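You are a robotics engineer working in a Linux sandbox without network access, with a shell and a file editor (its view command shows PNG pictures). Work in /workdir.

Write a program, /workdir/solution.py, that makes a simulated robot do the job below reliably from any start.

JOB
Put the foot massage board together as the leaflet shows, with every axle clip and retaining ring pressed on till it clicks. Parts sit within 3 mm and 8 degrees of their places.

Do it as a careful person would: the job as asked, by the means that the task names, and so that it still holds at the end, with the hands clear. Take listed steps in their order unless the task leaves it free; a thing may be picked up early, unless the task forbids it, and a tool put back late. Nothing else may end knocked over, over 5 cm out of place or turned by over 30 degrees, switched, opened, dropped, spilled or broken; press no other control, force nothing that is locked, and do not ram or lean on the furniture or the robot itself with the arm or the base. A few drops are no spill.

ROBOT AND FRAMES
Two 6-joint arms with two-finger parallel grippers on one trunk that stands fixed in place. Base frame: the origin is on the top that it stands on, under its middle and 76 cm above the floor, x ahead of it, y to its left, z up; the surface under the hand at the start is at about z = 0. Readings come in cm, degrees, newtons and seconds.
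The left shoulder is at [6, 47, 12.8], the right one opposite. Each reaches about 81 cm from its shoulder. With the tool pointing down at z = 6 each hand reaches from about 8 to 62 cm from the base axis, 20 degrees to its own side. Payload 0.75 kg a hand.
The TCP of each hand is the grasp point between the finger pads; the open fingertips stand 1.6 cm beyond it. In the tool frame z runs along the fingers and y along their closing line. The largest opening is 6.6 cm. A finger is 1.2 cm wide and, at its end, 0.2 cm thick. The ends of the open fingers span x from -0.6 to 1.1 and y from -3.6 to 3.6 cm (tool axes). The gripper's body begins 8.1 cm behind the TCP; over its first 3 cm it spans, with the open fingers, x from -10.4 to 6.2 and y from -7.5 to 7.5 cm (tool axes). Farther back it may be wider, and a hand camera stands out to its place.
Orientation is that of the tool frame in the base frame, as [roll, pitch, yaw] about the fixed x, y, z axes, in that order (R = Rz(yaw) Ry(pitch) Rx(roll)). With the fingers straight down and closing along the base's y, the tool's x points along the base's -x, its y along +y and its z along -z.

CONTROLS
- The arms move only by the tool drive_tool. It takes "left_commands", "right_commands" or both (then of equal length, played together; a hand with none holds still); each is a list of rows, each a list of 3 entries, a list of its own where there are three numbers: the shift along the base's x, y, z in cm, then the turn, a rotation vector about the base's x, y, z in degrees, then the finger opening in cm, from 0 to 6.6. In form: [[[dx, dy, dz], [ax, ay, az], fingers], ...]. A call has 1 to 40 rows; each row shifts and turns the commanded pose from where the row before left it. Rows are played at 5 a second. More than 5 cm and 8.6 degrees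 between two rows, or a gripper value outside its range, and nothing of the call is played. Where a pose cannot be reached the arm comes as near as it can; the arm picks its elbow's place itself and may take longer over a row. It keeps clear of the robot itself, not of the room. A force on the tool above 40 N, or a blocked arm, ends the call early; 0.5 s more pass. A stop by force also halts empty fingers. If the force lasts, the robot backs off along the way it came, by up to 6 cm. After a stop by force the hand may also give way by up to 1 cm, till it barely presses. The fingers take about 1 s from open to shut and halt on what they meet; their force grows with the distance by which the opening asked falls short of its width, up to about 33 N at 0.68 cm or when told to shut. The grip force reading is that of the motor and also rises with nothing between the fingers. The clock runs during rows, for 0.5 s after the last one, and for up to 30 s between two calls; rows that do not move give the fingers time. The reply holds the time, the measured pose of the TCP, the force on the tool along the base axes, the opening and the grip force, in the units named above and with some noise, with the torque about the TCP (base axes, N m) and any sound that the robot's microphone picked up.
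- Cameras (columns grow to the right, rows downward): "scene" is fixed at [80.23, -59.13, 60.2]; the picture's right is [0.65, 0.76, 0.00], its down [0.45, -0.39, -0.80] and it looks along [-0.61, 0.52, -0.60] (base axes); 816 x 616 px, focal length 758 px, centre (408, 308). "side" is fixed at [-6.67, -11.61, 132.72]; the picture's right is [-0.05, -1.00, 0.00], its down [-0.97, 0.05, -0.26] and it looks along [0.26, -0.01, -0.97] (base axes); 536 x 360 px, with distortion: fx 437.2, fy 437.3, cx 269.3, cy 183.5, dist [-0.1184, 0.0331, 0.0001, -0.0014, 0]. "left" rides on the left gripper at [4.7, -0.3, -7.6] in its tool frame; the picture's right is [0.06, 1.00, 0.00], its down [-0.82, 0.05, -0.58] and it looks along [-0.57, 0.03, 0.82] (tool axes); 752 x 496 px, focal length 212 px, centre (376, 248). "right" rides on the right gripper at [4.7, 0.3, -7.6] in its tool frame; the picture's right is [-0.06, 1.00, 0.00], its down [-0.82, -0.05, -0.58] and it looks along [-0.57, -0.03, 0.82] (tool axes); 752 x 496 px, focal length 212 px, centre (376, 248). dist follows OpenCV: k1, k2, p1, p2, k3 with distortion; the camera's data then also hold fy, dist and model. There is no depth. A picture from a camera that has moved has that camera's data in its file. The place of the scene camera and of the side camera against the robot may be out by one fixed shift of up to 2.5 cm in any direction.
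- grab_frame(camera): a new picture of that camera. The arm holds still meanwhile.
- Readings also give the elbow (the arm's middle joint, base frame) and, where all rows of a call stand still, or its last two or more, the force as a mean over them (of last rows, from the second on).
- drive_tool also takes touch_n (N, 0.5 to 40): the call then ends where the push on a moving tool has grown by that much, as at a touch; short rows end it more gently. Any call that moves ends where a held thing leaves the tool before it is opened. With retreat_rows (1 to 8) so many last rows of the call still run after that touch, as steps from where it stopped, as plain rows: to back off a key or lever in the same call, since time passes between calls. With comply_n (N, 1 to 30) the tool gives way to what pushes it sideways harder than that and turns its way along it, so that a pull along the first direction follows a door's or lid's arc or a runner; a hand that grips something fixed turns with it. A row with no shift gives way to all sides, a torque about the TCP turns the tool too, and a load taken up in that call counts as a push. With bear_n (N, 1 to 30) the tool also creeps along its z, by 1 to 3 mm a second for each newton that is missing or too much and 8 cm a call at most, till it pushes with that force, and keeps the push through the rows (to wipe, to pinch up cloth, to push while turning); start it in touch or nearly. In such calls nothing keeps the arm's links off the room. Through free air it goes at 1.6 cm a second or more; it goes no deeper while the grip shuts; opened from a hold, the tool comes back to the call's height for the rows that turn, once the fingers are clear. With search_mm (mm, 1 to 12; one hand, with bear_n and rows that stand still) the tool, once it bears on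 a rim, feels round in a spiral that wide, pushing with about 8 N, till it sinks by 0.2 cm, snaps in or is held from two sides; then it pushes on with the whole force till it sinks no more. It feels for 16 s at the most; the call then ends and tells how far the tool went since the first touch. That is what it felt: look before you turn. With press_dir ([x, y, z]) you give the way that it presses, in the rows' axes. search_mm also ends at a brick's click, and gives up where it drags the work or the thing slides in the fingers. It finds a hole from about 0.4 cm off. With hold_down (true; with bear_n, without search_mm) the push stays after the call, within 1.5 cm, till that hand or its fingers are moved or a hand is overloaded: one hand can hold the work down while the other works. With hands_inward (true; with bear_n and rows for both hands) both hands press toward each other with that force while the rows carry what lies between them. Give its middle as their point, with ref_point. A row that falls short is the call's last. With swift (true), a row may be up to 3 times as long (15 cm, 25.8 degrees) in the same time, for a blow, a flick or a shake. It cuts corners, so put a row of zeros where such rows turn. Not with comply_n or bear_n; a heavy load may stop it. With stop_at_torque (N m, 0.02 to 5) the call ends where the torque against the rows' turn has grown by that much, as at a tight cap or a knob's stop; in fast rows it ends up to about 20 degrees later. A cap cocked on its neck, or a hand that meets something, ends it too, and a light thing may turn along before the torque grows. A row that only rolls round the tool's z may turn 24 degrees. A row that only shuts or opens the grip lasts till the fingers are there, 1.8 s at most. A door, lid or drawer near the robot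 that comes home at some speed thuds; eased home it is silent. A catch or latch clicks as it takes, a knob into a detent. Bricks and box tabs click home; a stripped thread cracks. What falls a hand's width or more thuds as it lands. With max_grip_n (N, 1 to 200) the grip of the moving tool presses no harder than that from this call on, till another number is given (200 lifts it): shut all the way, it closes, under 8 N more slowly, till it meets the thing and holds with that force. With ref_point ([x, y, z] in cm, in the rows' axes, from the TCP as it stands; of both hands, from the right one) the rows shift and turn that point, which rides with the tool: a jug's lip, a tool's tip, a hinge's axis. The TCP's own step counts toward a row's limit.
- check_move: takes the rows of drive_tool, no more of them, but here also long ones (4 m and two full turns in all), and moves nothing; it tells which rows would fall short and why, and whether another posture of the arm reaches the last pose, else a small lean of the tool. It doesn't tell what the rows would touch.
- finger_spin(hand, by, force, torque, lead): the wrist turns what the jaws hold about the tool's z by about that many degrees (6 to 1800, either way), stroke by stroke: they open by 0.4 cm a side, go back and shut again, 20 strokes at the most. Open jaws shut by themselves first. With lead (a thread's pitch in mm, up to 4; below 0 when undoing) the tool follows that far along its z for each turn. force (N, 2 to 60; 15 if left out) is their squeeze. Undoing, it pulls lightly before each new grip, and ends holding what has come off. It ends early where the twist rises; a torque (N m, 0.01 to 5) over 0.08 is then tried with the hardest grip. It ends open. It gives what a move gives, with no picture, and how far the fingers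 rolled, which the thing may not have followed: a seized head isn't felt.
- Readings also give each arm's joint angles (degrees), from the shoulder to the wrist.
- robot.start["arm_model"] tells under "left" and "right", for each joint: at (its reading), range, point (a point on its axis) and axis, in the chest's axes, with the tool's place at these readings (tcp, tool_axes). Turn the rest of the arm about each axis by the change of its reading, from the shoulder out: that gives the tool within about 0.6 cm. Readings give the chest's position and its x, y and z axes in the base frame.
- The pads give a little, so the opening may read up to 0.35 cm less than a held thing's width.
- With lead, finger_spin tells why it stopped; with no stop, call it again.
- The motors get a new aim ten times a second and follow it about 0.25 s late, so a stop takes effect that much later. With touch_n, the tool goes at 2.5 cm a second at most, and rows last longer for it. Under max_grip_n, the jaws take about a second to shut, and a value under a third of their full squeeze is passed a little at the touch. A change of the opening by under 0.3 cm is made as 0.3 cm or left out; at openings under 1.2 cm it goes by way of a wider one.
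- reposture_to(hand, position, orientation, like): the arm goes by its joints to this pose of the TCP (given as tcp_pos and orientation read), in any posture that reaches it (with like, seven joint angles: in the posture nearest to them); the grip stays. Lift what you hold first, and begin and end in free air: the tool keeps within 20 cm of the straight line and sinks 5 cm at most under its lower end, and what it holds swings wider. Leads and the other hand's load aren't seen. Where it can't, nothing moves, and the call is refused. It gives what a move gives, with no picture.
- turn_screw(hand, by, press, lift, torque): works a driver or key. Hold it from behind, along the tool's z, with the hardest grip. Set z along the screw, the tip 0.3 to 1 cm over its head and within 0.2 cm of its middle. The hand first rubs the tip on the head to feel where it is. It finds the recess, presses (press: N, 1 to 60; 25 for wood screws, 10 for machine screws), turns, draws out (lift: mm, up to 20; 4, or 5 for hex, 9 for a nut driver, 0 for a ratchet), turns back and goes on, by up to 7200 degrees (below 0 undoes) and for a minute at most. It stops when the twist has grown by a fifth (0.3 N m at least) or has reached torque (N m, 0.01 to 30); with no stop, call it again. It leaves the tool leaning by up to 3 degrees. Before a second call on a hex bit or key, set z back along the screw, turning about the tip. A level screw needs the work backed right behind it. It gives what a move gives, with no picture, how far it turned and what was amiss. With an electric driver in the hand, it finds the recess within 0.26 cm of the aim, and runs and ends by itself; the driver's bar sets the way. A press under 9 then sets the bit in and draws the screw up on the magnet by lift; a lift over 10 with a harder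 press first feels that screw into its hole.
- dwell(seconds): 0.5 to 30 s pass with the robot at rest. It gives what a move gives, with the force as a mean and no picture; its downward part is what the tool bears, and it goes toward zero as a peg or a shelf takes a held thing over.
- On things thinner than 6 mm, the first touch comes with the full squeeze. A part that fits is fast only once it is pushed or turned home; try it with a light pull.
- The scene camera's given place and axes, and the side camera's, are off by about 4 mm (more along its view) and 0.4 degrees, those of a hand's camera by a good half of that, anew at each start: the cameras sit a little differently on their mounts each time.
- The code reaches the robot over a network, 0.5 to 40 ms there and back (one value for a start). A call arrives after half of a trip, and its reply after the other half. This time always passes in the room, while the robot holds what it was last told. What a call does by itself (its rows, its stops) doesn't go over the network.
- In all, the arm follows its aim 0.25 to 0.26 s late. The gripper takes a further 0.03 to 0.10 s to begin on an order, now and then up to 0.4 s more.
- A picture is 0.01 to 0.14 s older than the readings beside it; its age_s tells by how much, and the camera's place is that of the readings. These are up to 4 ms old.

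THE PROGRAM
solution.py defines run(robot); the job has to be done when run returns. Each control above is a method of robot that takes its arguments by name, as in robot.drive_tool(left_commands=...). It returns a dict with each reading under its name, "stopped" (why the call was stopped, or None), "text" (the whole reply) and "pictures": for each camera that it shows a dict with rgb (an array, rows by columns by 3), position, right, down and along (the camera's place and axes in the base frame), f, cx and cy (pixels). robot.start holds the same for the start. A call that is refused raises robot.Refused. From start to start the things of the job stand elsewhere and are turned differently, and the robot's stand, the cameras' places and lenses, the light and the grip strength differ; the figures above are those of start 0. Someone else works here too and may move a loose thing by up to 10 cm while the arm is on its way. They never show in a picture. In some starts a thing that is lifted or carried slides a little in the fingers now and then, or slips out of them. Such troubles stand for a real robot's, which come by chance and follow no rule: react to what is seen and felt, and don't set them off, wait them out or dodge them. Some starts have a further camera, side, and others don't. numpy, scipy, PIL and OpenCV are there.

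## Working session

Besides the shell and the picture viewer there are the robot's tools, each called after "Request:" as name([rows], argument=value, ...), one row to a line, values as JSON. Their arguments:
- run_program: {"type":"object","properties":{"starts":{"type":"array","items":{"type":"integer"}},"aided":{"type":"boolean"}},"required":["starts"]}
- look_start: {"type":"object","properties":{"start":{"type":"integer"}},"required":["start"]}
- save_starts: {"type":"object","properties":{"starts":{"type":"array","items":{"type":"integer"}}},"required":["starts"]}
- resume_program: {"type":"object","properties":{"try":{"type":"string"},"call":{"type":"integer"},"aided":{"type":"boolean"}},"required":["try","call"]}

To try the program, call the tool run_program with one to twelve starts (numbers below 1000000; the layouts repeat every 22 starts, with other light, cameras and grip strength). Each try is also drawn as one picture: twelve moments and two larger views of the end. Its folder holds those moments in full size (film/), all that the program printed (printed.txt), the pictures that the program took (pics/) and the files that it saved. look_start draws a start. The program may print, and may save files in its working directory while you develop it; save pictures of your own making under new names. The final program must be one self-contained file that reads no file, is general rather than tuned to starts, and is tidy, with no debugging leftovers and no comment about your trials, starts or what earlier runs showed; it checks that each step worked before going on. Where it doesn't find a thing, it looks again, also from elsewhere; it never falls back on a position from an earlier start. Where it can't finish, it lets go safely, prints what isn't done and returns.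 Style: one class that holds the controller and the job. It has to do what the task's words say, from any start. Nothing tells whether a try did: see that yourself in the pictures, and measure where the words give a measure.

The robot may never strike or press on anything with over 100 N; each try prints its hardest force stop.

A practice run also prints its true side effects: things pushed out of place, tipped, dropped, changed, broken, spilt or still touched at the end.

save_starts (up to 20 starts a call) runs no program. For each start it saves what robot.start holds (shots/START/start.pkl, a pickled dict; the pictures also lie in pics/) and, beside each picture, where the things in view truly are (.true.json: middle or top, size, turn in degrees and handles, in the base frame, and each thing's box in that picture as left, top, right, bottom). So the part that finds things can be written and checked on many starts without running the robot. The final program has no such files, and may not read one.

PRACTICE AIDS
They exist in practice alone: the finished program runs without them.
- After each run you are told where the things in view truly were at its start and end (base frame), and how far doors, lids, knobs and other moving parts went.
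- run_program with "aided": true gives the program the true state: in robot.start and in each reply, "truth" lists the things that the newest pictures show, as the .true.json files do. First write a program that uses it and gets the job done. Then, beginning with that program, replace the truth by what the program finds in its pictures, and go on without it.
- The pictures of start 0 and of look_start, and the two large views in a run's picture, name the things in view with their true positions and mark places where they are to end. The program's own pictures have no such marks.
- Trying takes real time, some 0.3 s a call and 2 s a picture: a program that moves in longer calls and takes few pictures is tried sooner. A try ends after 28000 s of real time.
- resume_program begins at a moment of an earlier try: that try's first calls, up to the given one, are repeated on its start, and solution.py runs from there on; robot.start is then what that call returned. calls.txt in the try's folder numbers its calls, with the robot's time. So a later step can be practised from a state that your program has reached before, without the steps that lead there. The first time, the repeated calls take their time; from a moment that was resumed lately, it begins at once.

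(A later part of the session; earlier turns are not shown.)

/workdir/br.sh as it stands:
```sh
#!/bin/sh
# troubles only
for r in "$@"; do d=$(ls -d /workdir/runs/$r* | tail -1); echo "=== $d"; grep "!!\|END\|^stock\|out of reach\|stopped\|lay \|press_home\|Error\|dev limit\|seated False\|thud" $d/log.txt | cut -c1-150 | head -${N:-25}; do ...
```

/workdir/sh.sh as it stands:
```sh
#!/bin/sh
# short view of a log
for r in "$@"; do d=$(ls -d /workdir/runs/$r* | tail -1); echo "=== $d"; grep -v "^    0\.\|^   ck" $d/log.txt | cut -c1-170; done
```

Request:
run_program(starts=[3,110,112,115,119,123,125,127,128,126], aided=true)

```text
start 3: the program ran to its end; ended at 734 s after 539 calls; force stops 0; side effects: none; picture: runs/024_start3/film.png
truly, at the start (base frame, cm): massage board middle [29.0, 2.7, 2.4], turned -174.0 degrees; ribbed roller middle [37.0, 19.1, 2.8], turned -90.0 degrees; fluted roller middle [37.0, 27.1, 2.8], turned -90.0 degrees; large steel ball middle [26.0, -22.8, 2.7], turned -90.0 degrees; large steel ball middle [26.0, -35.2, 2.7], turned -90.0 degrees; small steel ball middle [26.0, -29.0, 2.3], turned -90.0 degrees; small steel ball middle [33.5, -29.0, 2.3], turned -90.0 degrees; axle clip middle [26.5, 29.6, 1.8], turned 0.0 degrees; axle clip middle [26.5, 25.2, 1.8], turned 0.0 degrees; axle clip middle [26.5, 20.8, 1.8], turned 0.0 degrees; axle clip middle [26.5, 16.4, 1.8], turned 0.0 degrees; large retaining ring middle [33.5, -23.4, 1.8], turned -90.0 degrees; large retaining ring middle [45.0, -38.1, 1.4], turned -91.0 degrees; small retaining ring middle [41.4, -29.7, 1.7], turned -146.0 degrees; small retaining ring middle [32.7, -35.0, 1.7], turned -90.0 degrees; table box left latch middle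 [34.6, -42.4, 11.9], turned to 148.0 degrees (shut 0.0, open 150.0)
truly, at the end (base frame, cm): massage board middle [28.9, 2.8, 2.4], turned -174.0 degrees; ribbed roller middle [38.9, 3.9, 4.1], turned -174.0 degrees; fluted roller middle [32.5, 3.2, 4.1], turned -174.0 degrees; large steel ball middle [25.7, -1.3, 3.8], turned -69.0 degrees; large steel ball middle [18.5, 5.4, 3.8], turned -70.0 degrees; small steel ball middle [25.0, 6.1, 3.4], turned -24.0 degrees; small steel ball middle [19.2, -1.9, 3.4], turned -54.0 degrees; axle clip middle [39.5, -1.5, 4.4], turned -174.0 degrees; axle clip middle [33.0, -2.2, 4.4], turned 5.0 degrees; axle clip middle [38.3, 9.2, 4.4], turned 7.0 degrees; axle clip middle [31.8, 8.6, 4.4], turned 6.0 degrees; large retaining ring middle [25.8, -1.2, 3.9], turned -45.0 degrees; large retaining ring middle [18.4, 5.4, 3.9], turned 38.0 degrees; small retaining ring middle [25.0, 6.1, 3.5], turned -77.0 degrees; small retaining ring middle [19.2, -1.9, 3.5], turned -42.0 degrees; table box left latch middle [34.6, -42.4, 11.9], turned to 148.0 degrees (shut 0.0, open 150.0)
truly, parts that move: table box left latch turns from 0 (shut) to 150 (open) degrees: 148 at the start, 148 to 148 on the way, 148 at the end

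start 110: the program ran to its end; ended at 686 s after 505 calls; force stops 0; side effects: none; picture: runs/024_start110/film.png
truly, at the start (base frame, cm): massage board middle [33.9, -12.8, 2.4], turned -87.0 degrees; ribbed roller middle [36.5, 10.2, 2.8], turned -84.0 degrees; fluted roller middle [35.7, 18.2, 2.8], turned -84.0 degrees; large steel ball middle [26.0, -32.8, 2.7], turned -90.0 degrees; large steel ball middle [26.0, -45.2, 2.7], turned -90.0 degrees; small steel ball middle [25.9, -39.0, 2.3], turned -90.0 degrees; small steel ball middle [26.4, -42.0, 2.3], turned 153.0 degrees; axle clip middle [25.0, 19.6, 1.8], turned 6.0 degrees; axle clip middle [25.4, 15.2, 1.8], turned 6.0 degrees; axle clip middle [25.8, 10.9, 1.8], turned 6.0 degrees; axle clip middle [26.3, 6.5, 1.8], turned 6.0 degrees; large retaining ring middle [33.5, -33.4, 1.8], turned -90.0 degrees; large retaining ring middle [42.8, -41.3, 1.8], turned 175.0 degrees; small retaining ring middle [43.2, -33.2, 1.7], turned 162.0 degrees; small retaining ring middle [32.7, -45.0, 1.7], turned -90.0 degrees; table box left latch middle [33.7, -52.7, 11.9], turned to 148.0 degrees (shut 0.0, open 150.0)
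truly, at the end (base frame, cm): massage board middle [33.8, -12.8, 2.4], turned -87.0 degrees; ribbed roller middle [33.3, -2.8, 4.1], turned -87.0 degrees; fluted roller middle [33.6, -9.4, 4.1], turned -87.0 degrees; large steel ball middle [37.7, -16.3, 3.8], turned -88.0 degrees; large steel ball middle [30.6, -23.2, 3.8], turned -118.0 degrees; small steel ball middle [38.0, -22.8, 3.4], turned -73.0 degrees; small steel ball middle [30.3, -16.6, 3.4], turned 126.0 degrees; axle clip middle [28.0, -3.1, 4.4], turned 93.0 degrees; axle clip middle [28.3, -9.6, 4.4], turned -88.0 degrees; axle clip middle [39.1, -9.1, 4.4], turned 92.0 degrees; axle clip middle [38.8, -2.6, 4.4], turned 93.0 degrees; large retaining ring middle [37.7, -16.2, 3.9], turned -70.0 degrees; large retaining ring middle [30.6, -23.2, 3.9], turned -105.0 degrees; small retaining ring middle [30.3, -16.6, 3.5], turned -117.0 degrees; small retaining ring middle [38.0, -22.8, 3.5], turned -51.0 degrees; table box left latch middle [33.7, -52.7, 11.9], turned to 148.0 degrees (shut 0.0, open 150.0)
truly, parts that move: table box left latch turns from 0 (shut) to 150 (open) degrees: 148 at the start, 148 to 148 on the way, 148 at the end

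start 112: the program ran to its end; ended at 858 s after 633 calls; force stops 0; side effects: none; picture: runs/024_start112/film.png
truly, at the start (base frame, cm): massage board middle [30.3, -18.5, 2.4], turned -95.0 degrees; ribbed roller middle [31.7, 5.5, 2.8], turned -83.0 degrees; fluted roller middle [30.7, 13.5, 2.8], turned -83.0 degrees; large steel ball middle [21.0, -37.8, 2.7], turned -90.0 degrees; large steel ball middle [21.0, -50.2, 2.7], turned -90.0 degrees; small steel ball middle [21.0, -44.0, 2.3], turned -90.0 degrees; small steel ball middle [28.5, -44.0, 2.3], turned -90.0 degrees; axle clip middle [20.0, 14.7, 1.8], turned 7.0 degrees; axle clip middle [20.6, 10.3, 1.8], turned 7.0 degrees; axle clip middle [21.1, 5.9, 1.8], turned 7.0 degrees; axle clip middle [21.6, 1.6, 1.8], turned 7.0 degrees; large retaining ring middle [28.5, -38.4, 1.8], turned -90.0 degrees; large retaining ring middle [38.3, -48.8, 1.8], turned -176.0 degrees; small retaining ring middle [35.9, -40.0, 1.7], turned -90.0 degrees; small retaining ring middle [27.7, -50.0, 1.7], turned -90.0 degrees; shorts middle [48.9, 50.9, 1.0], its own corners (two of the hem, then the upper outer ends) [[22.7, 60.6, 0.2], [27.7, 37.5, 0.2], [74.2, 43.8, 1.4], [68.7, 63.6, 0.2]], the middle of its top edge [72.2, 51.9, 0.6], 49% lying open
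truly, at the end (base frame, cm): massage board middle [30.3, -18.5, 2.4], turned -95.0 degrees; ribbed roller middle [31.1, -8.6, 4.2], turned -95.0 degrees; fluted roller middle [30.6, -15.0, 4.1], turned 85.0 degrees; large steel ball middle [33.7, -22.4, 3.8], turned -81.0 degrees; large steel ball middle [25.8, -28.3, 3.8], turned -106.0 degrees; small steel ball middle [33.1, -29.0, 3.4], turned -169.0 degrees; small steel ball middle [26.3, -21.8, 3.4], turned -79.0 degrees; axle clip middle [25.2, -14.6, 4.4], turned -96.0 degrees; axle clip middle [36.0, -15.5, 4.4], turned 86.0 degrees; axle clip middle [25.8, -8.1, 4.4], turned -95.0 degrees; axle clip middle [36.6, -9.0, 4.4], turned -96.0 degrees; large retaining ring middle [33.7, -22.4, 3.9], turned -18.0 degrees; large retaining ring middle [25.7, -28.4, 3.9], turned 106.0 degrees; small retaining ring middle [26.3, -21.8, 3.5], turned -50.0 degrees; small retaining ring middle [33.1, -29.0, 3.5], turned -53.0 degrees; table box left latch middle [28.7, -57.7, 11.9], turned to 148.0 degrees (shut 0.0, open 150.0)
truly, parts that move: table box left latch turns from 0 (shut) to 150 (open) degrees: 148 at the start, 148 to 148 on the way, 148 at the end

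start 115: the program ran to its end; ended at 787 s after 571 calls; force stops 0; side effects: none; picture: runs/024_start115/film.png
truly, at the start (base frame, cm): massage board middle [33.5, -18.8, 2.4], turned -92.0 degrees; ribbed roller middle [36.2, 3.8, 2.8], turned -84.0 degrees; fluted roller middle [35.4, 11.8, 2.8], turned -84.0 degrees; large steel ball middle [26.0, -37.8, 2.7], turned -90.0 degrees; large steel ball middle [26.0, -50.2, 2.7], turned -90.0 degrees; small steel ball middle [24.4, -45.4, 2.3], turned -106.0 degrees; small steel ball middle [33.5, -44.0, 2.3], turned -90.0 degrees; axle clip middle [24.7, 13.2, 1.8], turned 6.0 degrees; axle clip middle [23.6, 9.8, 1.6], turned -178.0 degrees; axle clip middle [25.6, 4.4, 1.8], turned 6.0 degrees; axle clip middle [26.0, 0.1, 1.8], turned 6.0 degrees; large retaining ring middle [33.5, -38.4, 1.8], turned -90.0 degrees; large retaining ring middle [41.6, -47.2, 1.8], turned 132.0 degrees; small retaining ring middle [40.9, -37.7, 1.7], turned 165.0 degrees; small retaining ring middle [32.7, -50.0, 1.7], turned -90.0 degrees; table box left latch middle [33.7, -57.7, 11.9], turned to 148.0 degrees (shut 0.0, open 150.0)
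truly, at the end (base frame, cm): massage board middle [33.6, -18.7, 2.4], turned -92.0 degrees; ribbed roller middle [34.0, -8.7, 4.1], turned -92.0 degrees; fluted roller middle [33.7, -15.3, 4.1], turned 88.0 degrees; large steel ball middle [37.2, -22.4, 3.8], turned -77.0 degrees; large steel ball middle [29.5, -28.8, 3.8], turned -123.0 degrees; small steel ball middle [29.7, -22.2, 3.4], turned -65.0 degrees; small steel ball middle [36.9, -29.1, 3.4], turned -78.0 degrees; axle clip middle [39.1, -15.4, 4.4], turned 89.0 degrees; axle clip middle [28.3, -15.0, 4.4], turned -92.0 degrees; axle clip middle [28.5, -8.5, 4.4], turned -92.0 degrees; axle clip middle [39.3, -8.9, 4.4], turned -91.0 degrees; large retaining ring middle [29.5, -28.8, 3.9], turned -47.0 degrees; large retaining ring middle [37.1, -22.5, 3.9], turned -155.0 degrees; small retaining ring middle [29.7, -22.2, 3.5], turned -136.0 degrees; small retaining ring middle [36.9, -29.1, 3.5], turned -148.0 degrees; table box left latch middle [33.7, -57.7, 11.9], turned to 148.0 degrees (shut 0.0, open 150.0)
truly, parts that move: table box left latch turns from 0 (shut) to 150 (open) degrees: 148 at the start, 148 to 148 on the way, 148 at the end

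start 119: the program ran to its end; ended at 1334 s after 949 calls; force stops 1, the hardest at 40 N; side effects: none; picture: runs/024_start119/film.png
truly, at the start (base frame, cm): massage board middle [29.4, -15.6, 2.4], turned -164.0 degrees; ribbed roller middle [36.1, 9.2, 2.8], turned -88.0 degrees; fluted roller middle [35.8, 17.1, 2.8], turned -88.0 degrees; large steel ball middle [26.0, -32.8, 2.7], turned -90.0 degrees; large steel ball middle [26.0, -45.2, 2.7], turned -90.0 degrees; small steel ball middle [26.0, -39.0, 2.3], turned -90.0 degrees; small steel ball middle [33.5, -39.0, 2.3], turned -90.0 degrees; axle clip middle [25.2, 19.2, 1.8], turned 2.0 degrees; axle clip middle [25.3, 14.8, 1.8], turned 2.0 degrees; axle clip middle [25.5, 10.4, 1.8], turned 2.0 degrees; axle clip middle [25.7, 6.1, 1.8], turned 2.0 degrees; large retaining ring middle [33.5, -33.4, 1.8], turned -90.0 degrees; large retaining ring middle [40.5, -44.6, 1.8], turned -90.0 degrees; small retaining ring middle [42.9, -37.0, 1.7], turned 128.0 degrees; small retaining ring middle [32.7, -45.0, 1.7], turned -90.0 degrees; table box left latch middle [33.7, -52.7, 11.9], turned to 148.0 degrees (shut 0.0, open 150.0)
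truly, at the end (base frame, cm): massage board middle [28.6, -16.2, 2.4], turned -164.0 degrees; ribbed roller middle [38.2, -13.4, 4.1], turned 16.0 degrees; fluted roller middle [32.0, -15.3, 4.1], turned -164.0 degrees; large steel ball middle [26.1, -20.7, 3.8], turned -69.0 degrees; large steel ball middle [17.8, -15.4, 3.8], turned -104.0 degrees; small steel ball middle [24.2, -13.6, 3.4], turned -60.0 degrees; small steel ball middle [19.8, -22.6, 3.4], turned -56.0 degrees; axle clip middle [30.5, -10.0, 4.4], turned 16.0 degrees; axle clip middle [36.7, -8.2, 4.4], turned 15.0 degrees; axle clip middle [33.4, -20.4, 4.4], turned 15.0 degrees; axle clip middle [39.7, -18.6, 4.4], turned 16.0 degrees; large retaining ring middle [26.2, -20.7, 3.9], turned -46.0 degrees; large retaining ring middle [17.8, -15.4, 3.9], turned -71.0 degrees; small retaining ring middle [24.2, -13.6, 3.4], turned -173.0 degrees; small retaining ring middle [19.8, -22.6, 3.5], turned -47.0 degrees; table box left latch middle [33.7, -52.7, 11.9], turned to 148.0 degrees (shut 0.0, open 150.0)
truly, parts that move: table box left latch turns from 0 (shut) to 150 (open) degrees: 148 at the start, 148 to 148 on the way, 148 at the end

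start 123: the program ran to its end; ended at 731 s after 526 calls; force stops 0; side effects: none; picture: runs/024_start123/film.png
truly, at the start (base frame, cm): massage board middle [27.5, -11.8, 2.4], turned 16.0 degrees; ribbed roller middle [37.1, 14.2, 2.8], turned -83.0 degrees; fluted roller middle [36.1, 22.1, 2.8], turned -83.0 degrees; large steel ball middle [26.0, -27.7, 2.7], turned -90.0 degrees; large steel ball middle [26.0, -40.2, 2.7], turned -90.0 degrees; small steel ball middle [27.6, -31.5, 2.3], turned 139.0 degrees; small steel ball middle [33.5, -34.0, 2.3], turned -90.0 degrees; axle clip middle [25.4, 23.2, 1.8], turned 7.0 degrees; axle clip middle [25.9, 18.8, 1.8], turned 7.0 degrees; axle clip middle [28.1, 14.5, 1.6], turned 40.0 degrees; axle clip middle [27.1, 10.1, 1.8], turned 7.0 degrees; large retaining ring middle [33.5, -28.4, 1.8], turned -90.0 degrees; large retaining ring middle [39.8, -36.2, 1.8], turned -3.0 degrees; small retaining ring middle [40.9, -30.0, 1.7], turned -90.0 degrees; small retaining ring middle [32.7, -40.0, 1.7], turned -90.0 degrees; table box left latch middle [33.7, -47.7, 11.9], turned to 148.0 degrees (shut 0.0, open 150.0)
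truly, at the end (base frame, cm): massage board middle [27.5, -11.7, 2.4], turned 16.0 degrees; ribbed roller middle [17.9, -14.4, 4.1], turned -164.0 degrees; fluted roller middle [24.1, -12.7, 4.1], turned -164.0 degrees; large steel ball middle [30.0, -7.2, 3.8], turned -104.0 degrees; large steel ball middle [38.3, -12.5, 3.8], turned -120.0 degrees; small steel ball middle [31.9, -14.3, 3.4], turned 155.0 degrees; small steel ball middle [36.3, -5.4, 3.4], turned -62.0 degrees; axle clip middle [22.6, -7.5, 4.4], turned 16.0 degrees; axle clip middle [16.4, -9.3, 4.4], turned 15.0 degrees; axle clip middle [25.6, -17.9, 4.4], turned -164.0 degrees; axle clip middle [19.3, -19.7, 4.4], turned 15.0 degrees; large retaining ring middle [29.9, -7.2, 3.9], turned 7.0 degrees; large retaining ring middle [38.3, -12.5, 3.9], turned -30.0 degrees; small retaining ring middle [31.9, -14.3, 3.5], turned -74.0 degrees; small retaining ring middle [36.3, -5.4, 3.5], turned -43.0 degrees; table box left latch middle [33.7, -47.7, 11.9], turned to 148.0 degrees (shut 0.0, open 150.0)
truly, parts that move: table box left latch turns from 0 (shut) to 150 (open) degrees: 148 at the start, 148 to 148 on the way, 148 at the end

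start 125: the program ran to its end; ended at 693 s after 514 calls; force stops 0; side effects: none; picture: runs/024_start125/film.png
truly, at the start (base frame, cm): massage board middle [31.6, -12.0, 2.4], turned -90.0 degrees; ribbed roller middle [37.0, 9.1, 2.8], turned -90.0 degrees; fluted roller middle [37.0, 17.1, 2.8], turned -90.0 degrees; large steel ball middle [25.2, -33.4, 2.7], turned -89.0 degrees; large steel ball middle [25.4, -45.8, 2.7], turned -89.0 degrees; small steel ball middle [25.3, -39.6, 2.3], turned -89.0 degrees; small steel ball middle [32.8, -39.5, 2.3], turned -89.0 degrees; axle clip middle [24.1, 19.4, 1.6], turned 80.0 degrees; axle clip middle [26.5, 15.2, 1.8], turned 0.0 degrees; axle clip middle [26.5, 10.8, 1.8], turned 0.0 degrees; axle clip middle [26.5, 6.4, 1.8], turned 0.0 degrees; large retaining ring middle [32.7, -33.9, 1.8], turned -89.0 degrees; large retaining ring middle [39.9, -45.0, 1.8], turned -89.0 degrees; small retaining ring middle [40.1, -31.9, 1.7], turned 179.0 degrees; small retaining ring middle [32.1, -45.5, 1.7], turned -89.0 degrees; table box left latch middle [33.7, -52.7, 11.9], turned to 148.0 degrees (shut 0.0, open 150.0)
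truly, at the end (base frame, cm): massage board middle [31.4, -11.9, 2.4], turned -89.0 degrees; ribbed roller middle [31.2, -1.8, 4.1], turned -89.0 degrees; fluted roller middle [31.4, -8.4, 4.1], turned -89.0 degrees; large steel ball middle [35.3, -15.4, 3.8], turned -73.0 degrees; large steel ball middle [27.9, -22.1, 3.8], turned -60.0 degrees; small steel ball middle [27.7, -15.6, 3.4], turned -57.0 degrees; small steel ball middle [35.3, -22.1, 3.4], turned -72.0 degrees; axle clip middle [26.0, -8.5, 4.4], turned 93.0 degrees; axle clip middle [36.7, -1.8, 4.4], turned -89.0 degrees; axle clip middle [25.9, -2.0, 4.4], turned 91.0 degrees; axle clip middle [36.8, -8.3, 4.4], turned 91.0 degrees; large retaining ring middle [35.2, -15.4, 3.9], turned 45.0 degrees; large retaining ring middle [27.9, -22.1, 3.9], turned -59.0 degrees; small retaining ring middle [27.8, -15.5, 3.5], turned -149.0 degrees; small retaining ring middle [35.3, -22.0, 3.5], turned 140.0 degrees; table box left latch middle [33.7, -52.7, 11.9], turned to 148.0 degrees (shut 0.0, open 150.0)
truly, parts that move: table box left latch turns from 0 (shut) to 150 (open) degrees: 148 at the start, 148 to 148 on the way, 148 at the end

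start 127: the program ran to its end; ended at 820 s after 579 calls; force stops 0; side effects: none; picture: runs/024_start127/film.png
truly, at the start (base frame, cm): massage board middle [27.5, -9.0, 2.4], turned 159.0 degrees; ribbed roller middle [35.9, 12.6, 2.8], turned -91.0 degrees; fluted roller middle [36.0, 20.6, 2.8], turned -91.0 degrees; large steel ball middle [26.0, -27.8, 2.7], turned -90.0 degrees; large steel ball middle [26.0, -40.2, 2.7], turned -90.0 degrees; small steel ball middle [26.0, -34.0, 2.3], turned -90.0 degrees; small steel ball middle [33.5, -34.0, 2.3], turned -90.0 degrees; axle clip middle [25.5, 23.2, 1.8], turned -1.0 degrees; axle clip middle [26.0, 18.0, 1.6], turned 115.0 degrees; axle clip middle [25.4, 14.4, 1.8], turned -1.0 degrees; axle clip middle [25.3, 10.0, 1.8], turned -1.0 degrees; large retaining ring middle [33.5, -28.4, 1.8], turned -90.0 degrees; large retaining ring middle [40.5, -39.6, 1.8], turned -90.0 degrees; small retaining ring middle [41.5, -31.5, 1.7], turned 51.0 degrees; small retaining ring middle [32.7, -40.0, 1.7], turned -90.0 degrees; table box left latch middle [33.7, -47.7, 11.9], turned to 148.0 degrees (shut 0.0, open 150.0)
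truly, at the end (base frame, cm): massage board middle [27.5, -9.0, 2.4], turned 159.0 degrees; ribbed roller middle [36.8, -12.6, 4.1], turned 159.0 degrees; fluted roller middle [30.7, -10.3, 4.1], turned 159.0 degrees; large steel ball middle [22.7, -11.2, 3.8], turned -65.0 degrees; large steel ball middle [19.2, -2.0, 3.8], turned -95.0 degrees; small steel ball middle [25.4, -4.3, 3.4], turned -65.0 degrees; small steel ball middle [16.6, -8.8, 3.4], turned -51.0 degrees; axle clip middle [28.8, -15.3, 4.4], turned -20.0 degrees; axle clip middle [32.6, -5.2, 4.4], turned -20.0 degrees; axle clip middle [38.7, -7.5, 4.4], turned -21.0 degrees; axle clip middle [34.9, -17.6, 4.4], turned -21.0 degrees; large retaining ring middle [22.8, -11.2, 3.9], turned -47.0 degrees; large retaining ring middle [19.2, -2.0, 3.9], turned -111.0 degrees; small retaining ring middle [25.4, -4.3, 3.4], turned 159.0 degrees; small retaining ring middle [16.6, -8.9, 3.5], turned -35.0 degrees; table box left latch middle [33.7, -47.7, 11.9], turned to 148.0 degrees (shut 0.0, open 150.0)
truly, parts that move: table box left latch turns from 0 (shut) to 150 (open) degrees: 148 at the start, 148 to 148 on the way, 148 at the end

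start 128: the program ran to its end; ended at 709 s after 492 calls; force stops 0; side effects: none; picture: runs/024_start128/film.png
truly, at the start (base frame, cm): massage board middle [22.2, -10.2, 2.4], turned -174.0 degrees; ribbed roller middle [31.3, 10.3, 2.8], turned -86.0 degrees; fluted roller middle [30.7, 18.3, 2.8], turned -86.0 degrees; large steel ball middle [21.0, -32.8, 2.7], turned -90.0 degrees; large steel ball middle [21.0, -45.2, 2.7], turned -90.0 degrees; small steel ball middle [21.0, -39.0, 2.3], turned -90.0 degrees; small steel ball middle [28.5, -39.0, 2.3], turned -90.0 degrees; axle clip middle [19.2, 19.1, 1.6], turned -33.0 degrees; axle clip middle [20.4, 15.6, 1.8], turned 4.0 degrees; axle clip middle [20.7, 11.2, 1.8], turned 4.0 degrees; axle clip middle [21.0, 6.8, 1.8], turned 4.0 degrees; large retaining ring middle [28.5, -33.4, 1.8], turned -90.0 degrees; large retaining ring middle [35.5, -44.6, 1.8], turned -90.0 degrees; small retaining ring middle [35.9, -35.0, 1.7], turned -90.0 degrees; small retaining ring middle [27.7, -45.0, 1.7], turned -90.0 degrees; shorts middle [48.9, 55.9, 1.0], its own corners (two of the hem, then the upper outer ends) [[22.7, 65.6, 0.2], [27.7, 42.5, 0.2], [74.2, 48.8, 1.4], [68.7, 68.6, 0.2]], the middle of its top edge [72.2, 56.9, 0.6], 49% lying open
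truly, at the end (base frame, cm): massage board middle [22.2, -10.2, 2.4], turned -173.0 degrees; ribbed roller middle [32.1, -9.1, 4.1], turned 7.0 degrees; fluted roller middle [25.7, -9.7, 4.1], turned -173.0 degrees; large steel ball middle [19.0, -14.3, 3.8], turned -69.0 degrees; large steel ball middle [11.6, -7.6, 3.8], turned -34.0 degrees; small steel ball middle [12.4, -15.0, 3.4], turned -8.0 degrees; small steel ball middle [18.2, -7.0, 3.4], turned -53.0 degrees; axle clip middle [25.0, -4.4, 4.4], turned 7.0 degrees; axle clip middle [31.5, -3.7, 4.4], turned 6.0 degrees; axle clip middle [26.3, -15.1, 4.4], turned 5.0 degrees; axle clip middle [32.7, -14.4, 4.4], turned 6.0 degrees; large retaining ring middle [19.0, -14.3, 3.9], turned -20.0 degrees; large retaining ring middle [11.6, -7.7, 3.9], turned -88.0 degrees; small retaining ring middle [18.2, -6.9, 3.5], turned -52.0 degrees; small retaining ring middle [12.5, -15.0, 3.5], turned -37.0 degrees; table box left latch middle [28.7, -52.7, 11.9], turned to 148.0 degrees (shut 0.0, open 150.0)
truly, parts that move: table box left latch turns from 0 (shut) to 150 (open) degrees: 148 at the start, 148 to 148 on the way, 148 at the end

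start 126: the program ran to its end; ended at 824 s after 587 calls; force stops 0; side effects: none; picture: runs/024_start126/film.png
truly, at the start (base frame, cm): massage board middle [29.9, -5.7, 2.4], turned -4.0 degrees; ribbed roller middle [36.7, 20.2, 2.8], turned -80.0 degrees; fluted roller middle [35.3, 28.1, 2.8], turned -80.0 degrees; large steel ball middle [25.5, -22.8, 2.7], turned -90.0 degrees; large steel ball middle [25.6, -35.2, 2.7], turned -90.0 degrees; small steel ball middle [25.5, -29.0, 2.3], turned -90.0 degrees; small steel ball middle [33.0, -29.0, 2.3], turned -90.0 degrees; axle clip middle [24.5, 28.6, 1.8], turned 10.0 degrees; axle clip middle [24.5, 25.0, 1.6], turned -85.0 degrees; axle clip middle [26.1, 20.0, 1.8], turned 10.0 degrees; axle clip middle [26.9, 15.7, 1.8], turned 10.0 degrees; large retaining ring middle [33.0, -23.4, 1.8], turned -90.0 degrees; large retaining ring middle [40.0, -34.5, 1.8], turned -90.0 degrees; small retaining ring middle [42.5, -26.8, 1.7], turned -148.0 degrees; small retaining ring middle [32.3, -35.0, 1.7], turned -90.0 degrees; table box left latch middle [33.7, -42.7, 11.9], turned to 148.0 degrees (shut 0.0, open 150.0)
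truly, at the end (base frame, cm): massage board middle [29.9, -5.7, 2.4], turned -4.0 degrees; ribbed roller middle [19.9, -4.9, 4.1], turned 176.0 degrees; fluted roller middle [26.4, -5.5, 4.1], turned 176.0 degrees; large steel ball middle [33.8, -2.2, 3.8], turned -93.0 degrees; large steel ball middle [39.9, -10.1, 3.8], turned -120.0 degrees; small steel ball middle [33.2, -9.7, 3.4], turned -78.0 degrees; small steel ball middle [40.4, -2.8, 3.4], turned -110.0 degrees; axle clip middle [19.6, -10.4, 4.4], turned 175.0 degrees; axle clip middle [26.0, -10.8, 4.4], turned 176.0 degrees; axle clip middle [20.3, 0.4, 4.4], turned -4.0 degrees; axle clip middle [26.8, 0.0, 4.4], turned -4.0 degrees; large retaining ring middle [33.8, -2.2, 3.9], turned -61.0 degrees; large retaining ring middle [39.8, -10.1, 3.9], turned -125.0 degrees; small retaining ring middle [33.3, -9.6, 3.5], turned -109.0 degrees; small retaining ring middle [40.4, -2.7, 3.5], turned 164.0 degrees; table box left latch middle [33.7, -42.7, 11.9], turned to 148.0 degrees (shut 0.0, open 150.0)
truly, parts that move: table box left latch turns from 0 (shut) to 150 (open) degrees: 148 at the start, 148 to 148 on the way, 148 at the end
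```

```bash
cd /workdir && cp tools/core.py versions/v3.py && ./br.sh 024_start3 024_start110 024_start112 024_start115 024_start119 024_start123 024_start125 024_start127 024_start128 024_start126; for d in runs/024_*; do echo $d $(grep -c "heard: snap" $d/log.txt) $(grep -o "heard: [a-z ,]*" $d/log.txt | sort | uniq -c | tr '\n' ' '); done
```

```text
=== /workdir/runs/024_start3
stock 14 missing 0 call 64 sightings 30 epochs 1
 press_home call 167
END calls 539 mounted 14 cpu 28
=== /workdir/runs/024_start110
stock 14 missing 0 call 64 sightings 30 epochs 1
END calls 505 mounted 14 cpu 29
=== /workdir/runs/024_start112
stock 14 missing 0 call 64 sightings 29 epochs 1
 lay [15.    1.    1.85] up [0. 0. 1.] call 117
 !! SETBACK the axle clip did not go down into its seat call 288
 !! SETBACK no large steel ball is in sight and in reach call 335
stock 7 missing 0 call 375 sightings 65 epochs 2
   [call 431] right hand out of reach, approached as far as the arm can: row 3 (row 3: the arm would meet the robot's body; short by 0.5 cm and 0.0 de
   [call 438] right hand out of reach, approached as far as the arm can: row 1 (row 1: the arm would meet the robot's body; short by 0.3 cm and 0.0 de
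   [call 439] right hand out of reach, approached as far as the arm can: row 1 (row 1: the arm would meet the robot's body; short by 0.5 cm and 0.0 de
   [call 440] right hand out of reach, approached as far as the arm can: row 1 (row 1: the arm would meet the robot's body; short by 0.5 cm and 0.0 de
   [call 441] right hand out of reach, approached as far as the arm can: row 1 (row 1: the arm would meet the robot's body; short by 0.4 cm and 0.0 de
   [call 442] right hand out of reach, approached as far as the arm can: row 1 (row 1: the arm would meet the robot's body; short by 0.4 cm and 0.0 de
   [call 443] right hand out of reach, approached as far as the arm can: row 1 (row 1: the arm would meet the robot's body; short by 0.5 cm and 0.0 de
   [call 444] right hand out of reach, approached as far as the arm can: row 1 (row 1: the arm would meet the robot's body; short by 0.4 cm and 0.0 de
 !! SETBACK the fingers did not get down round the small steel ball call 444
stock 5 missing 0 call 484 sightings 85 epochs 2
END calls 633 mounted 14 cpu 44
=== /workdir/runs/024_start115
stock 14 missing 0 call 64 sightings 29 epochs 1
 lay [17.    1.    1.85] up [0. 0. 1.] call 114
 lay [19.   -7.    0.83] up [0. 0. 1.] call 275
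 !! SETBACK the large retaining ring did not go down into its seat call 486
END calls 571 mounted 14 cpu 35
=== /workdir/runs/024_start119
stock 14 missing 0 call 64 sightings 30 epochs 1
 lay [15.    1.    1.85] up [0. 0. 1.] call 116
 lay [15.    1.    0.83] up [0. 0. 1.] call 216
 press_home call 272
 press_home call 295
   [call 315] stopped in row 2 (right hand): the force on the tool passed its limit at 40 N (the readings are from after the stop); the commanded pose
 !! SETBACK stopped in row 2 (right hand): the force on the tool passed its limit at 40 N (the reading call 315
stock 11 missing 0 call 355 sightings 59 epochs 1
 !! SETBACK the axle clip is not in the fingers call 367
stock 11 missing 0 call 407 sightings 78 epochs 1
 !! SETBACK the axle clip is not in the fingers call 420
stock 11 missing 0 call 460 sightings 97 epochs 1
 !! SETBACK the axle clip is not in the fingers call 473
stock 11 missing 0 call 513 sightings 116 epochs 1
  v185 seated False 0.70 n114 h1.09 [ 0.19  0.17 -0.53] [-2.19  0.32 -0.98] TRUE [0.02 0.03 0.23] yaw 82 tilt 0
 !! SETBACK the small retaining ring does not sit in its seat call 859
stock 1 missing 0 call 899 sightings 163 epochs 2
 press_home call 935
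END calls 949 mounted 14 cpu 78
=== /workdir/runs/024_start123
stock 14 missing 0 call 64 sightings 30 epochs 1
 !! SETBACK the board is not where it was call 441
END calls 526 mounted 14 cpu 31
=== /workdir/runs/024_start125
stock 14 missing 0 call 64 sightings 30 epochs 1
END calls 514 mounted 14 cpu 30
=== /workdir/runs/024_start127
stock 14 missing 0 call 64 sightings 30 epochs 1
 lay [15.    9.    1.85] up [0. 0. 1.] call 79
 lay [31.    3.    0.83] up [0. 0. 1.] call 248
 press_home call 304
END calls 579 mounted 14 cpu 37
=== /workdir/runs/024_start128
stock 14 missing 0 call 64 sightings 30 epochs 1
END calls 492 mounted 14 cpu 31
=== /workdir/runs/024_start126
stock 14 missing 0 call 64 sightings 30 epochs 1
 !! SETBACK the fingers did not get down round the axle clip call 147
stock 12 missing 0 call 186 sightings 56 epochs 1
 lay [23.   7.   0.7] up [0. 1. 0.] call 308
END calls 587 mounted 14 cpu 41
runs/024_start110 8 8 heard: snap
runs/024_start112 8 8 heard: snap
runs/024_start115 8 8 heard: snap
runs/024_start119 8 8 heard: snap
runs/024_start123 8 8 heard: snap
runs/024_start125 8 8 heard: snap
runs/024_start126 8 8 heard: snap
runs/024_start127 8 8 heard: snap
runs/024_start128 8 8 heard: snap
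runs/024_start3 8 8 heard: snap
```

```bash
cd /workdir && ./sh.sh 024_start119 | sed -n '/## axle clip 0/,/## large steel ball 0/p' | head -90; awk '$1>=303 && $1<=318' runs/024_start119/trace.txt | cut -c1-210
```

```text
## axle clip 0 t=269
 pick right [25.35  6.1   1.77] cost 2.05 lean 1 w3.1 call 168
  lower left 0.03 side [1.7 3.  2.4 1.5 0.2 0.8] push [ 3  0  2  0 -3  1]
  v44 held 0.73 n118 h-0.43 [ 0.14  0.   -0.15] [ 0.8   5.53 -0.  ] far 0.75 gap 2.97 
 insert right lean 6 call 181
  v45 held 0.91 n144 h-0.05 [-0.07  0.    0.09] [ 1.01 -5.83  0.46] far 0.92 gap 2.97 TRUE [-0.09  0.41  4.63] yaw 0 tilt 6 ERR red [-0.09 -0.12 -0.07]
  v46 held 0.91 n143 h-0.00 [ 0.01  0.01 -0.09] [ 0.43 -0.43 -0.51] far 0.90 gap 2.97 TRUE [-0.02  0.28  2.23] yaw 1 tilt 1 ERR red [-0.06 -0.08  0.06]
  lower left 0.14 side [0.7 0.4 0.5 0.2 0.1 0.1] push [ 4  3  6 11 12 15]
  bottom TRUE [-0.04 -0.13  0.03] yaw 0 tilt 2  ERR red [-0.14 -0.04  0.11]
   [call 198] heard: snap
  press [21  7] moved [-0.03 -0.02 -0.11] F [-1.1 -1.7 21.4]
## axle clip 1 t=308
 pick left [25.07 14.89  1.85] cost 3.18 lean 20 w3.1 call 202
  lower left 0.04 side [0.6 1.6 0.8 0.5 1.  0.3] push [6 5 6 6 6 6]
  v49 held 0.77 n127 h0.09 [-0.01  0.04  0.04] [ -0.08 -10.84  -0.33] far 0.76 gap 2.97 
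 lay [15.    1.    0.83] up [0. 0. 1.] call 216
  v50 held 0.90 n152 h-0.59 [ 0.06 -0.01 -0.15] [ 0.24 11.24  0.28] far 0.89 gap 2.97 
  lower left 0.17 side [0.6 1.4 1.2 2.4 1.1 1.1 1.1 1.2] push [ 3  4  2  9 -1 12 13 15]
 pick right [14.98  0.86  0.83] cost 1.66 lean 0 w3.1 call 230
  lower left -0.07 side [0.1 0.4 1.1 1.  0.4 1.3] push [4 5 3 3 3 5]
  v52 held 0.85 n143 h-0.36 [ 0.23  0.01 -0.24] [-0.39  8.79 -0.14] far 0.84 gap 2.94 
 insert right lean 9 call 244
  v53 held 0.79 n133 h-0.29 [ 0.02 -0.01 -0.03] [ 0.39  1.07 -0.09] far 0.79 gap 2.94 TRUE [-0.2  -1.14  4.13] yaw 0 tilt 10 ERR red [-0.29  0.03  0.16]
  v54 held 0.79 n134 h-0.36 [ 0.02  0.01 -0.02] [-0.92  0.38 -0.31] far 0.80 gap 2.94 TRUE [ 0.06 -0.59  1.83] yaw 0 tilt 10 ERR red [-0.29  0.06  0.17]
  lower left 0.19 side [0.1 0.3 0.7 0.9] push [ 4  4  9 16]
  bottom TRUE [ 0.02 -0.37  0.13] yaw 0 tilt 10  ERR red [-0.28  0.04  0.1 ]
  press [12 14 15 18 22 24 25 28 28 29  3] moved [-0.02 -0.09 -0.15] F [ 7.4  9.6 29.2]
  v56 seated True 0.75 n93 h-0.68 [-0.11  0.28 -0.01] [-3.96 -2.81 -0.42] TRUE [ 0.02 -0.37  0.13] yaw 1 tilt 0
 press_home call 272
  lower left 0.12 side [0.2 0.3 0.4 0.3 0.5 0.5] push [ 4  4  6  7 14 15]
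  press [12 20 14 21 23 28 32 29 33 37  5] moved [-0.02 -0.02 -0.02] F [ 7.6 11.6 37.2]
 press_home call 295
  lower left 0.12 side [1.5 0.9 0.8 0.8 0.7] push [ 5  3  7 14 15]
   [call 315] stopped in row 2 (right hand): the force on the tool passed its limit at 40 N (the readings are from after the stop); the commanded pose is now the measured
  press [16 19 16 22 25 25 31 28 30] moved [-0.02 -0.   -0.01] F [ 3.3  4.9 27.8]
 !! SETBACK stopped in row 2 (right hand): the force on the tool passed its limit at 40 N (the reading call 315
stock 11 missing 0 call 355 sightings 59 epochs 1
 pick right [37.13 -7.7   4.53] cost 4.76 lean 9 w3.1 call 355
  lower left 0.06 side [1.3 0.3 0.1 0.3 0.5 1.2] push [5 5 4 5 4 6]
 !! SETBACK the axle clip is not in the fingers call 367
stock 11 missing 0 call 407 sightings 78 epochs 1
 pick right [37.15 -7.72  4.48] cost 5.11 lean 10 w3.1 call 407
  lower left 0.02 side [0.5 0.2 0.7 0.6 0.5 0.8 0.3] push [4 6 4 5 5 4 5]
 !! SETBACK the axle clip is not in the fingers call 420
stock 11 missing 0 call 460 sightings 97 epochs 1
 pick right [37.13 -7.72  4.5 ] cost 5.87 lean 8 w3.1 call 460
  lower left -0.05 side [0.4 0.6 0.5 1.  0.9 0.7 1. ] push [4 4 5 5 4 5 0]
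 !! SETBACK the axle clip is not in the fingers call 473
stock 11 missing 0 call 513 sightings 116 epochs 1
 pick left [37.18 -7.72  4.43] cost 5.65 lean 23 w3.1 call 513
  lower left -0.06 side [1.2 0.7 0.3 0.9 0.3 0.5] push [3 4 4 5 5 5]
  v135 held 0.92 n158 h-0.34 [-0.    0.04 -0.39] [-0.34  4.67 -0.8 ] far 0.89 gap 2.97 
 insert left lean 24 call 528
  v136 board True 0.92 n616  epochs 1 dmisfit 12.8 
  v136 held 0.92 n158 h-0.37 [ 0.01 -0.01 -0.03] [0.62 0.03 0.33] far 0.92 gap 2.97 TRUE [ 0.01 -0.79  4.43] yaw -1 tilt 1 ERR red [-0.01  0.04 -0.06]
  v137 held 0.89 n153 h-0.12 [-0.01  0.01  0.03] [ 0.38 -2.76  0.25] far 0.91 gap 2.97 TRUE [-0.05 -0.25  1.93] yaw -1 tilt 1 ERR red [-0.05  0.07 -0.05]
  lower left 0.04 side [1.1 0.9 0.4 0.2 0.4] push [4 5 2 6 9]
  bottom TRUE [-0.06  0.07  0.13] yaw 0 tilt 3  ERR red [-0.09  0.03 -0.07]
   [call 546] heard: snap
  press [15 17 18 16  5] moved [-0.05  0.04 -0.12] F [ 1.2 -1.2 16.5]
## axle clip 2 t=829
 pick right [24.97 10.46  1.76] cost 2.55 lean 10 w3.1 call 550
  lower left 0.02 side [1.  0.7 0.7 0.6 1.  0.8 1.2 0.5] push [-2  0 -1  4  3  4  3  5]
  v140 held 0.86 n139 h-0.56 [-0.01  0.   -0.27] [ 0.24  2.85 -0.52] far 0.86 gap 2.97 
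 insert right lean 14 call 567
  v141 held 0.90 n143 h-0.25 [-0.05 -0.    0.06] [-0.16 -3.24 -0.16] far 0.91 gap 2.97 TRUE [-0.01  0.5   4.83] yaw 0 tilt 3 ERR red [ 0.03 -0.05  0.04]
  v142 held 0.87 n135 h0.05 [-0.04 -0.    0.06] [-0.41 -2.85 -0.34] far 0.90 gap 2.97 TRUE [-0.04  0.4   2.23] yaw 0 tilt 0 ERR red [-0.03 -0.04 -0.04]
  lower left 0.04 side [0.3 0.4 0.4 0.2 0.1] push [ 6  5  7  8 10]
  bottom TRUE [-0.05 -0.01  0.13] yaw -1 tilt 4  ERR red [-0.03 -0.06 -0.09]
   [call 582] heard: snap
  press [12 -4] moved [ 0.03  0.02 -0.09] F [ 4.   0.9 12. ]
## axle clip 3 t=880
 pick left [24.81 19.24  1.77] cost 3.06 lean 20 w3.1 call 586
  lower left 0.06 side [0.4 0.7 0.9 0.7 0.4 0.4] push [6 6 6 6 6 6]
  v145 held 0.89 n152 h-0.49 [-0.01  0.05 -0.09] [-0.38  0.19 -0.18] far 0.89 gap 2.97 
 insert left lean 20 call 601
  v146 held 0.90 n154 h-0.09 [-0.01 -0.01  0.02] [-0.15 -2.45  0.02] far 0.90 gap 2.97 TRUE [-0.16 -0.83  3.33] yaw 1 tilt 1 ERR red [ 0.01  0.1  -0.05]
  v147 held 0.83 n140 h0.05 [-0.02  0.    0.02] [-0.18 -0.66 -0.03] far 0.91 gap 2.97 TRUE [ 0.01 -0.26  1.93] yaw 0 tilt 2 ERR red [-0.03  0.07 -0.09]
  lower left -0.01 side [1.8 0.7 0.8 1.5] push [ 1 -2  0  8]
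  bottom TRUE [ 0.06 -0.06  0.13] yaw 0 tilt 2  ERR red [ 0.18 -0.09 -0.17]
   [call 620] heard: snap
  press [  2   9   7  15  19  21  17  22 -10] moved [-0.05  0.09 -0.11] F [  9.7 -19.4  22.3]
## large steel ball 0 t=928
303 r rows 2 sum [ 0.01  0.05 -0.37] [-0.    0.01  0.02] 0.0 pos [37.31, -7.17, 7.02] F [1.0, 0.7, 7.4] q [54.4, 27.5, 0.0, 82.0, -7.5, 61.5, 42.2] gap 0.0
304 r rows 2 sum [-0.03 -0.07 -0.13] [-0.05  0.04 -0.01] 0.0 pos [37.31, -7.17, 7.01] F [0.9, 2.7, 13.9] q [54.4, 27.5, 0.0, 82.0, -7.5, 61.5, 42.2] gap 0.0
305 r rows 2 sum [-0.03 -0.07 -0.12] [-0.05  0.04 -0.01] 0.0 pos [37.31, -7.18, 7.01] F [2.5, 5.6, 15.3] q [54.4, 27.4, 0.0, 82.2, -7.5, 61.2, 42.3] gap 0.0
306 r rows 2 sum [-0.1  -0.11 -0.38] [-0.41  0.36 -0.03] 0.0 pos [37.3, -7.17, 7.01] F [2.5, 5.4, 16.3] q [54.4, 27.4, 0.0, 82.3, -7.5, 61.1, 42.3] gap 0.0
307 r rows 2 sum [-0.11 -0.12 -0.37] [-0.41  0.36 -0.03] 0.0 pos [37.3, -7.17, 7.01] F [5.5, 6.9, 18.6] q [54.4, 27.4, 0.0, 82.4, -7.5, 61.0, 42.3] gap 0.0
308 r rows 2 sum [-0.11 -0.12 -0.37] [-0.41  0.36 -0.03] 0.0 pos [37.3, -7.18, 7.01] F [2.3, 2.3, 16.5] q [54.4, 27.3, 0.0, 82.5, -7.5, 60.8, 42.3] gap 0.0
309 r rows 2 sum [-0.11 -0.12 -0.37] [-0.42  0.36 -0.03] 0.0 pos [37.3, -7.18, 7.0] F [5.6, 8.1, 22.0] q [54.4, 27.3, 0.0, 82.6, -7.5, 60.8, 42.3] gap 0.0
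310 r rows 2 sum [-0.11 -0.12 -0.37] [-0.42  0.36 -0.03] 0.0 pos [37.29, -7.18, 7.0] F [6.6, 9.5, 24.7] q [54.4, 27.2, 0.0, 82.6, -7.5, 60.7, 42.3] gap 0.0
311 r rows 2 sum [-0.11 -0.13 -0.37] [-0.42  0.36 -0.03] 0.0 pos [37.29, -7.18, 7.0] F [5.3, 6.8, 25.1] q [54.4, 27.2, 0.0, 82.7, -7.5, 60.6, 42.4] gap 0.0
312 r rows 2 sum [-0.11 -0.13 -0.36] [-0.42  0.36 -0.03] 0.0 pos [37.29, -7.18, 7.0] F [7.9, 12.1, 30.7] q [54.4, 27.2, 0.0, 82.7, -7.5, 60.6, 42.5] gap 0.0
313 r rows 2 sum [-0.12 -0.13 -0.36] [-0.42  0.36 -0.03] 0.0 pos [37.29, -7.18, 7.0] F [3.3, 4.9, 27.8] q [54.4, 27.2, 0.0, 82.7, -7.5, 60.6, 42.5] gap 0.0
314 r rows 2 sum [-0.12 -0.13 -0.36] [-0.42  0.36 -0.03] 0.0 pos [37.28, -7.18, 7.0] F [6.8, 6.9, 29.7] q [54.4, 27.2, 0.0, 82.7, -7.5, 60.6, 42.5] gap 0.0
315 r rows 2 sum [-0.12 -0.14 -0.36] [-0.42  0.36 -0.03] 0.0 pos [37.27, -7.14, 7.05] F [1.8, 2.4, 0.5] q [54.5, 27.1, 0.0, 82.7, -7.6, 60.5, 42.5] gap 0.0
316 r rows 3 sum [0. 0. 0.] [0. 0. 0.] 0.9 pos [37.26, -7.13, 7.05] F [1.2, 2.0, 3.6] q [54.5, 27.1, 0.0, 82.8, -7.6, 60.5, 42.5] gap 0.8
317 r rows 7 sum [ 0.01 -0.03  5.19] [ 1.13 -0.71 -0.02] 0.9 pos [37.24, -7.23, 10.54] F [-0.1, 0.9, -7.0] q [54.5, 25.4, 0.0, 78.6, -7.3, 67.0, 41.7] gap 0.8
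318 r rows 24 sum [ -9.51 -40.21  14.88] [ -4.02  10.23 -16.88] 0.9 pos [28.31, -47.29, 27.77] F [9.9, 1.3, 4.6] q [-0.7, -26.1, 0.0, 105.7, 0.0, 98.5, 1.0] gap 0.8
```

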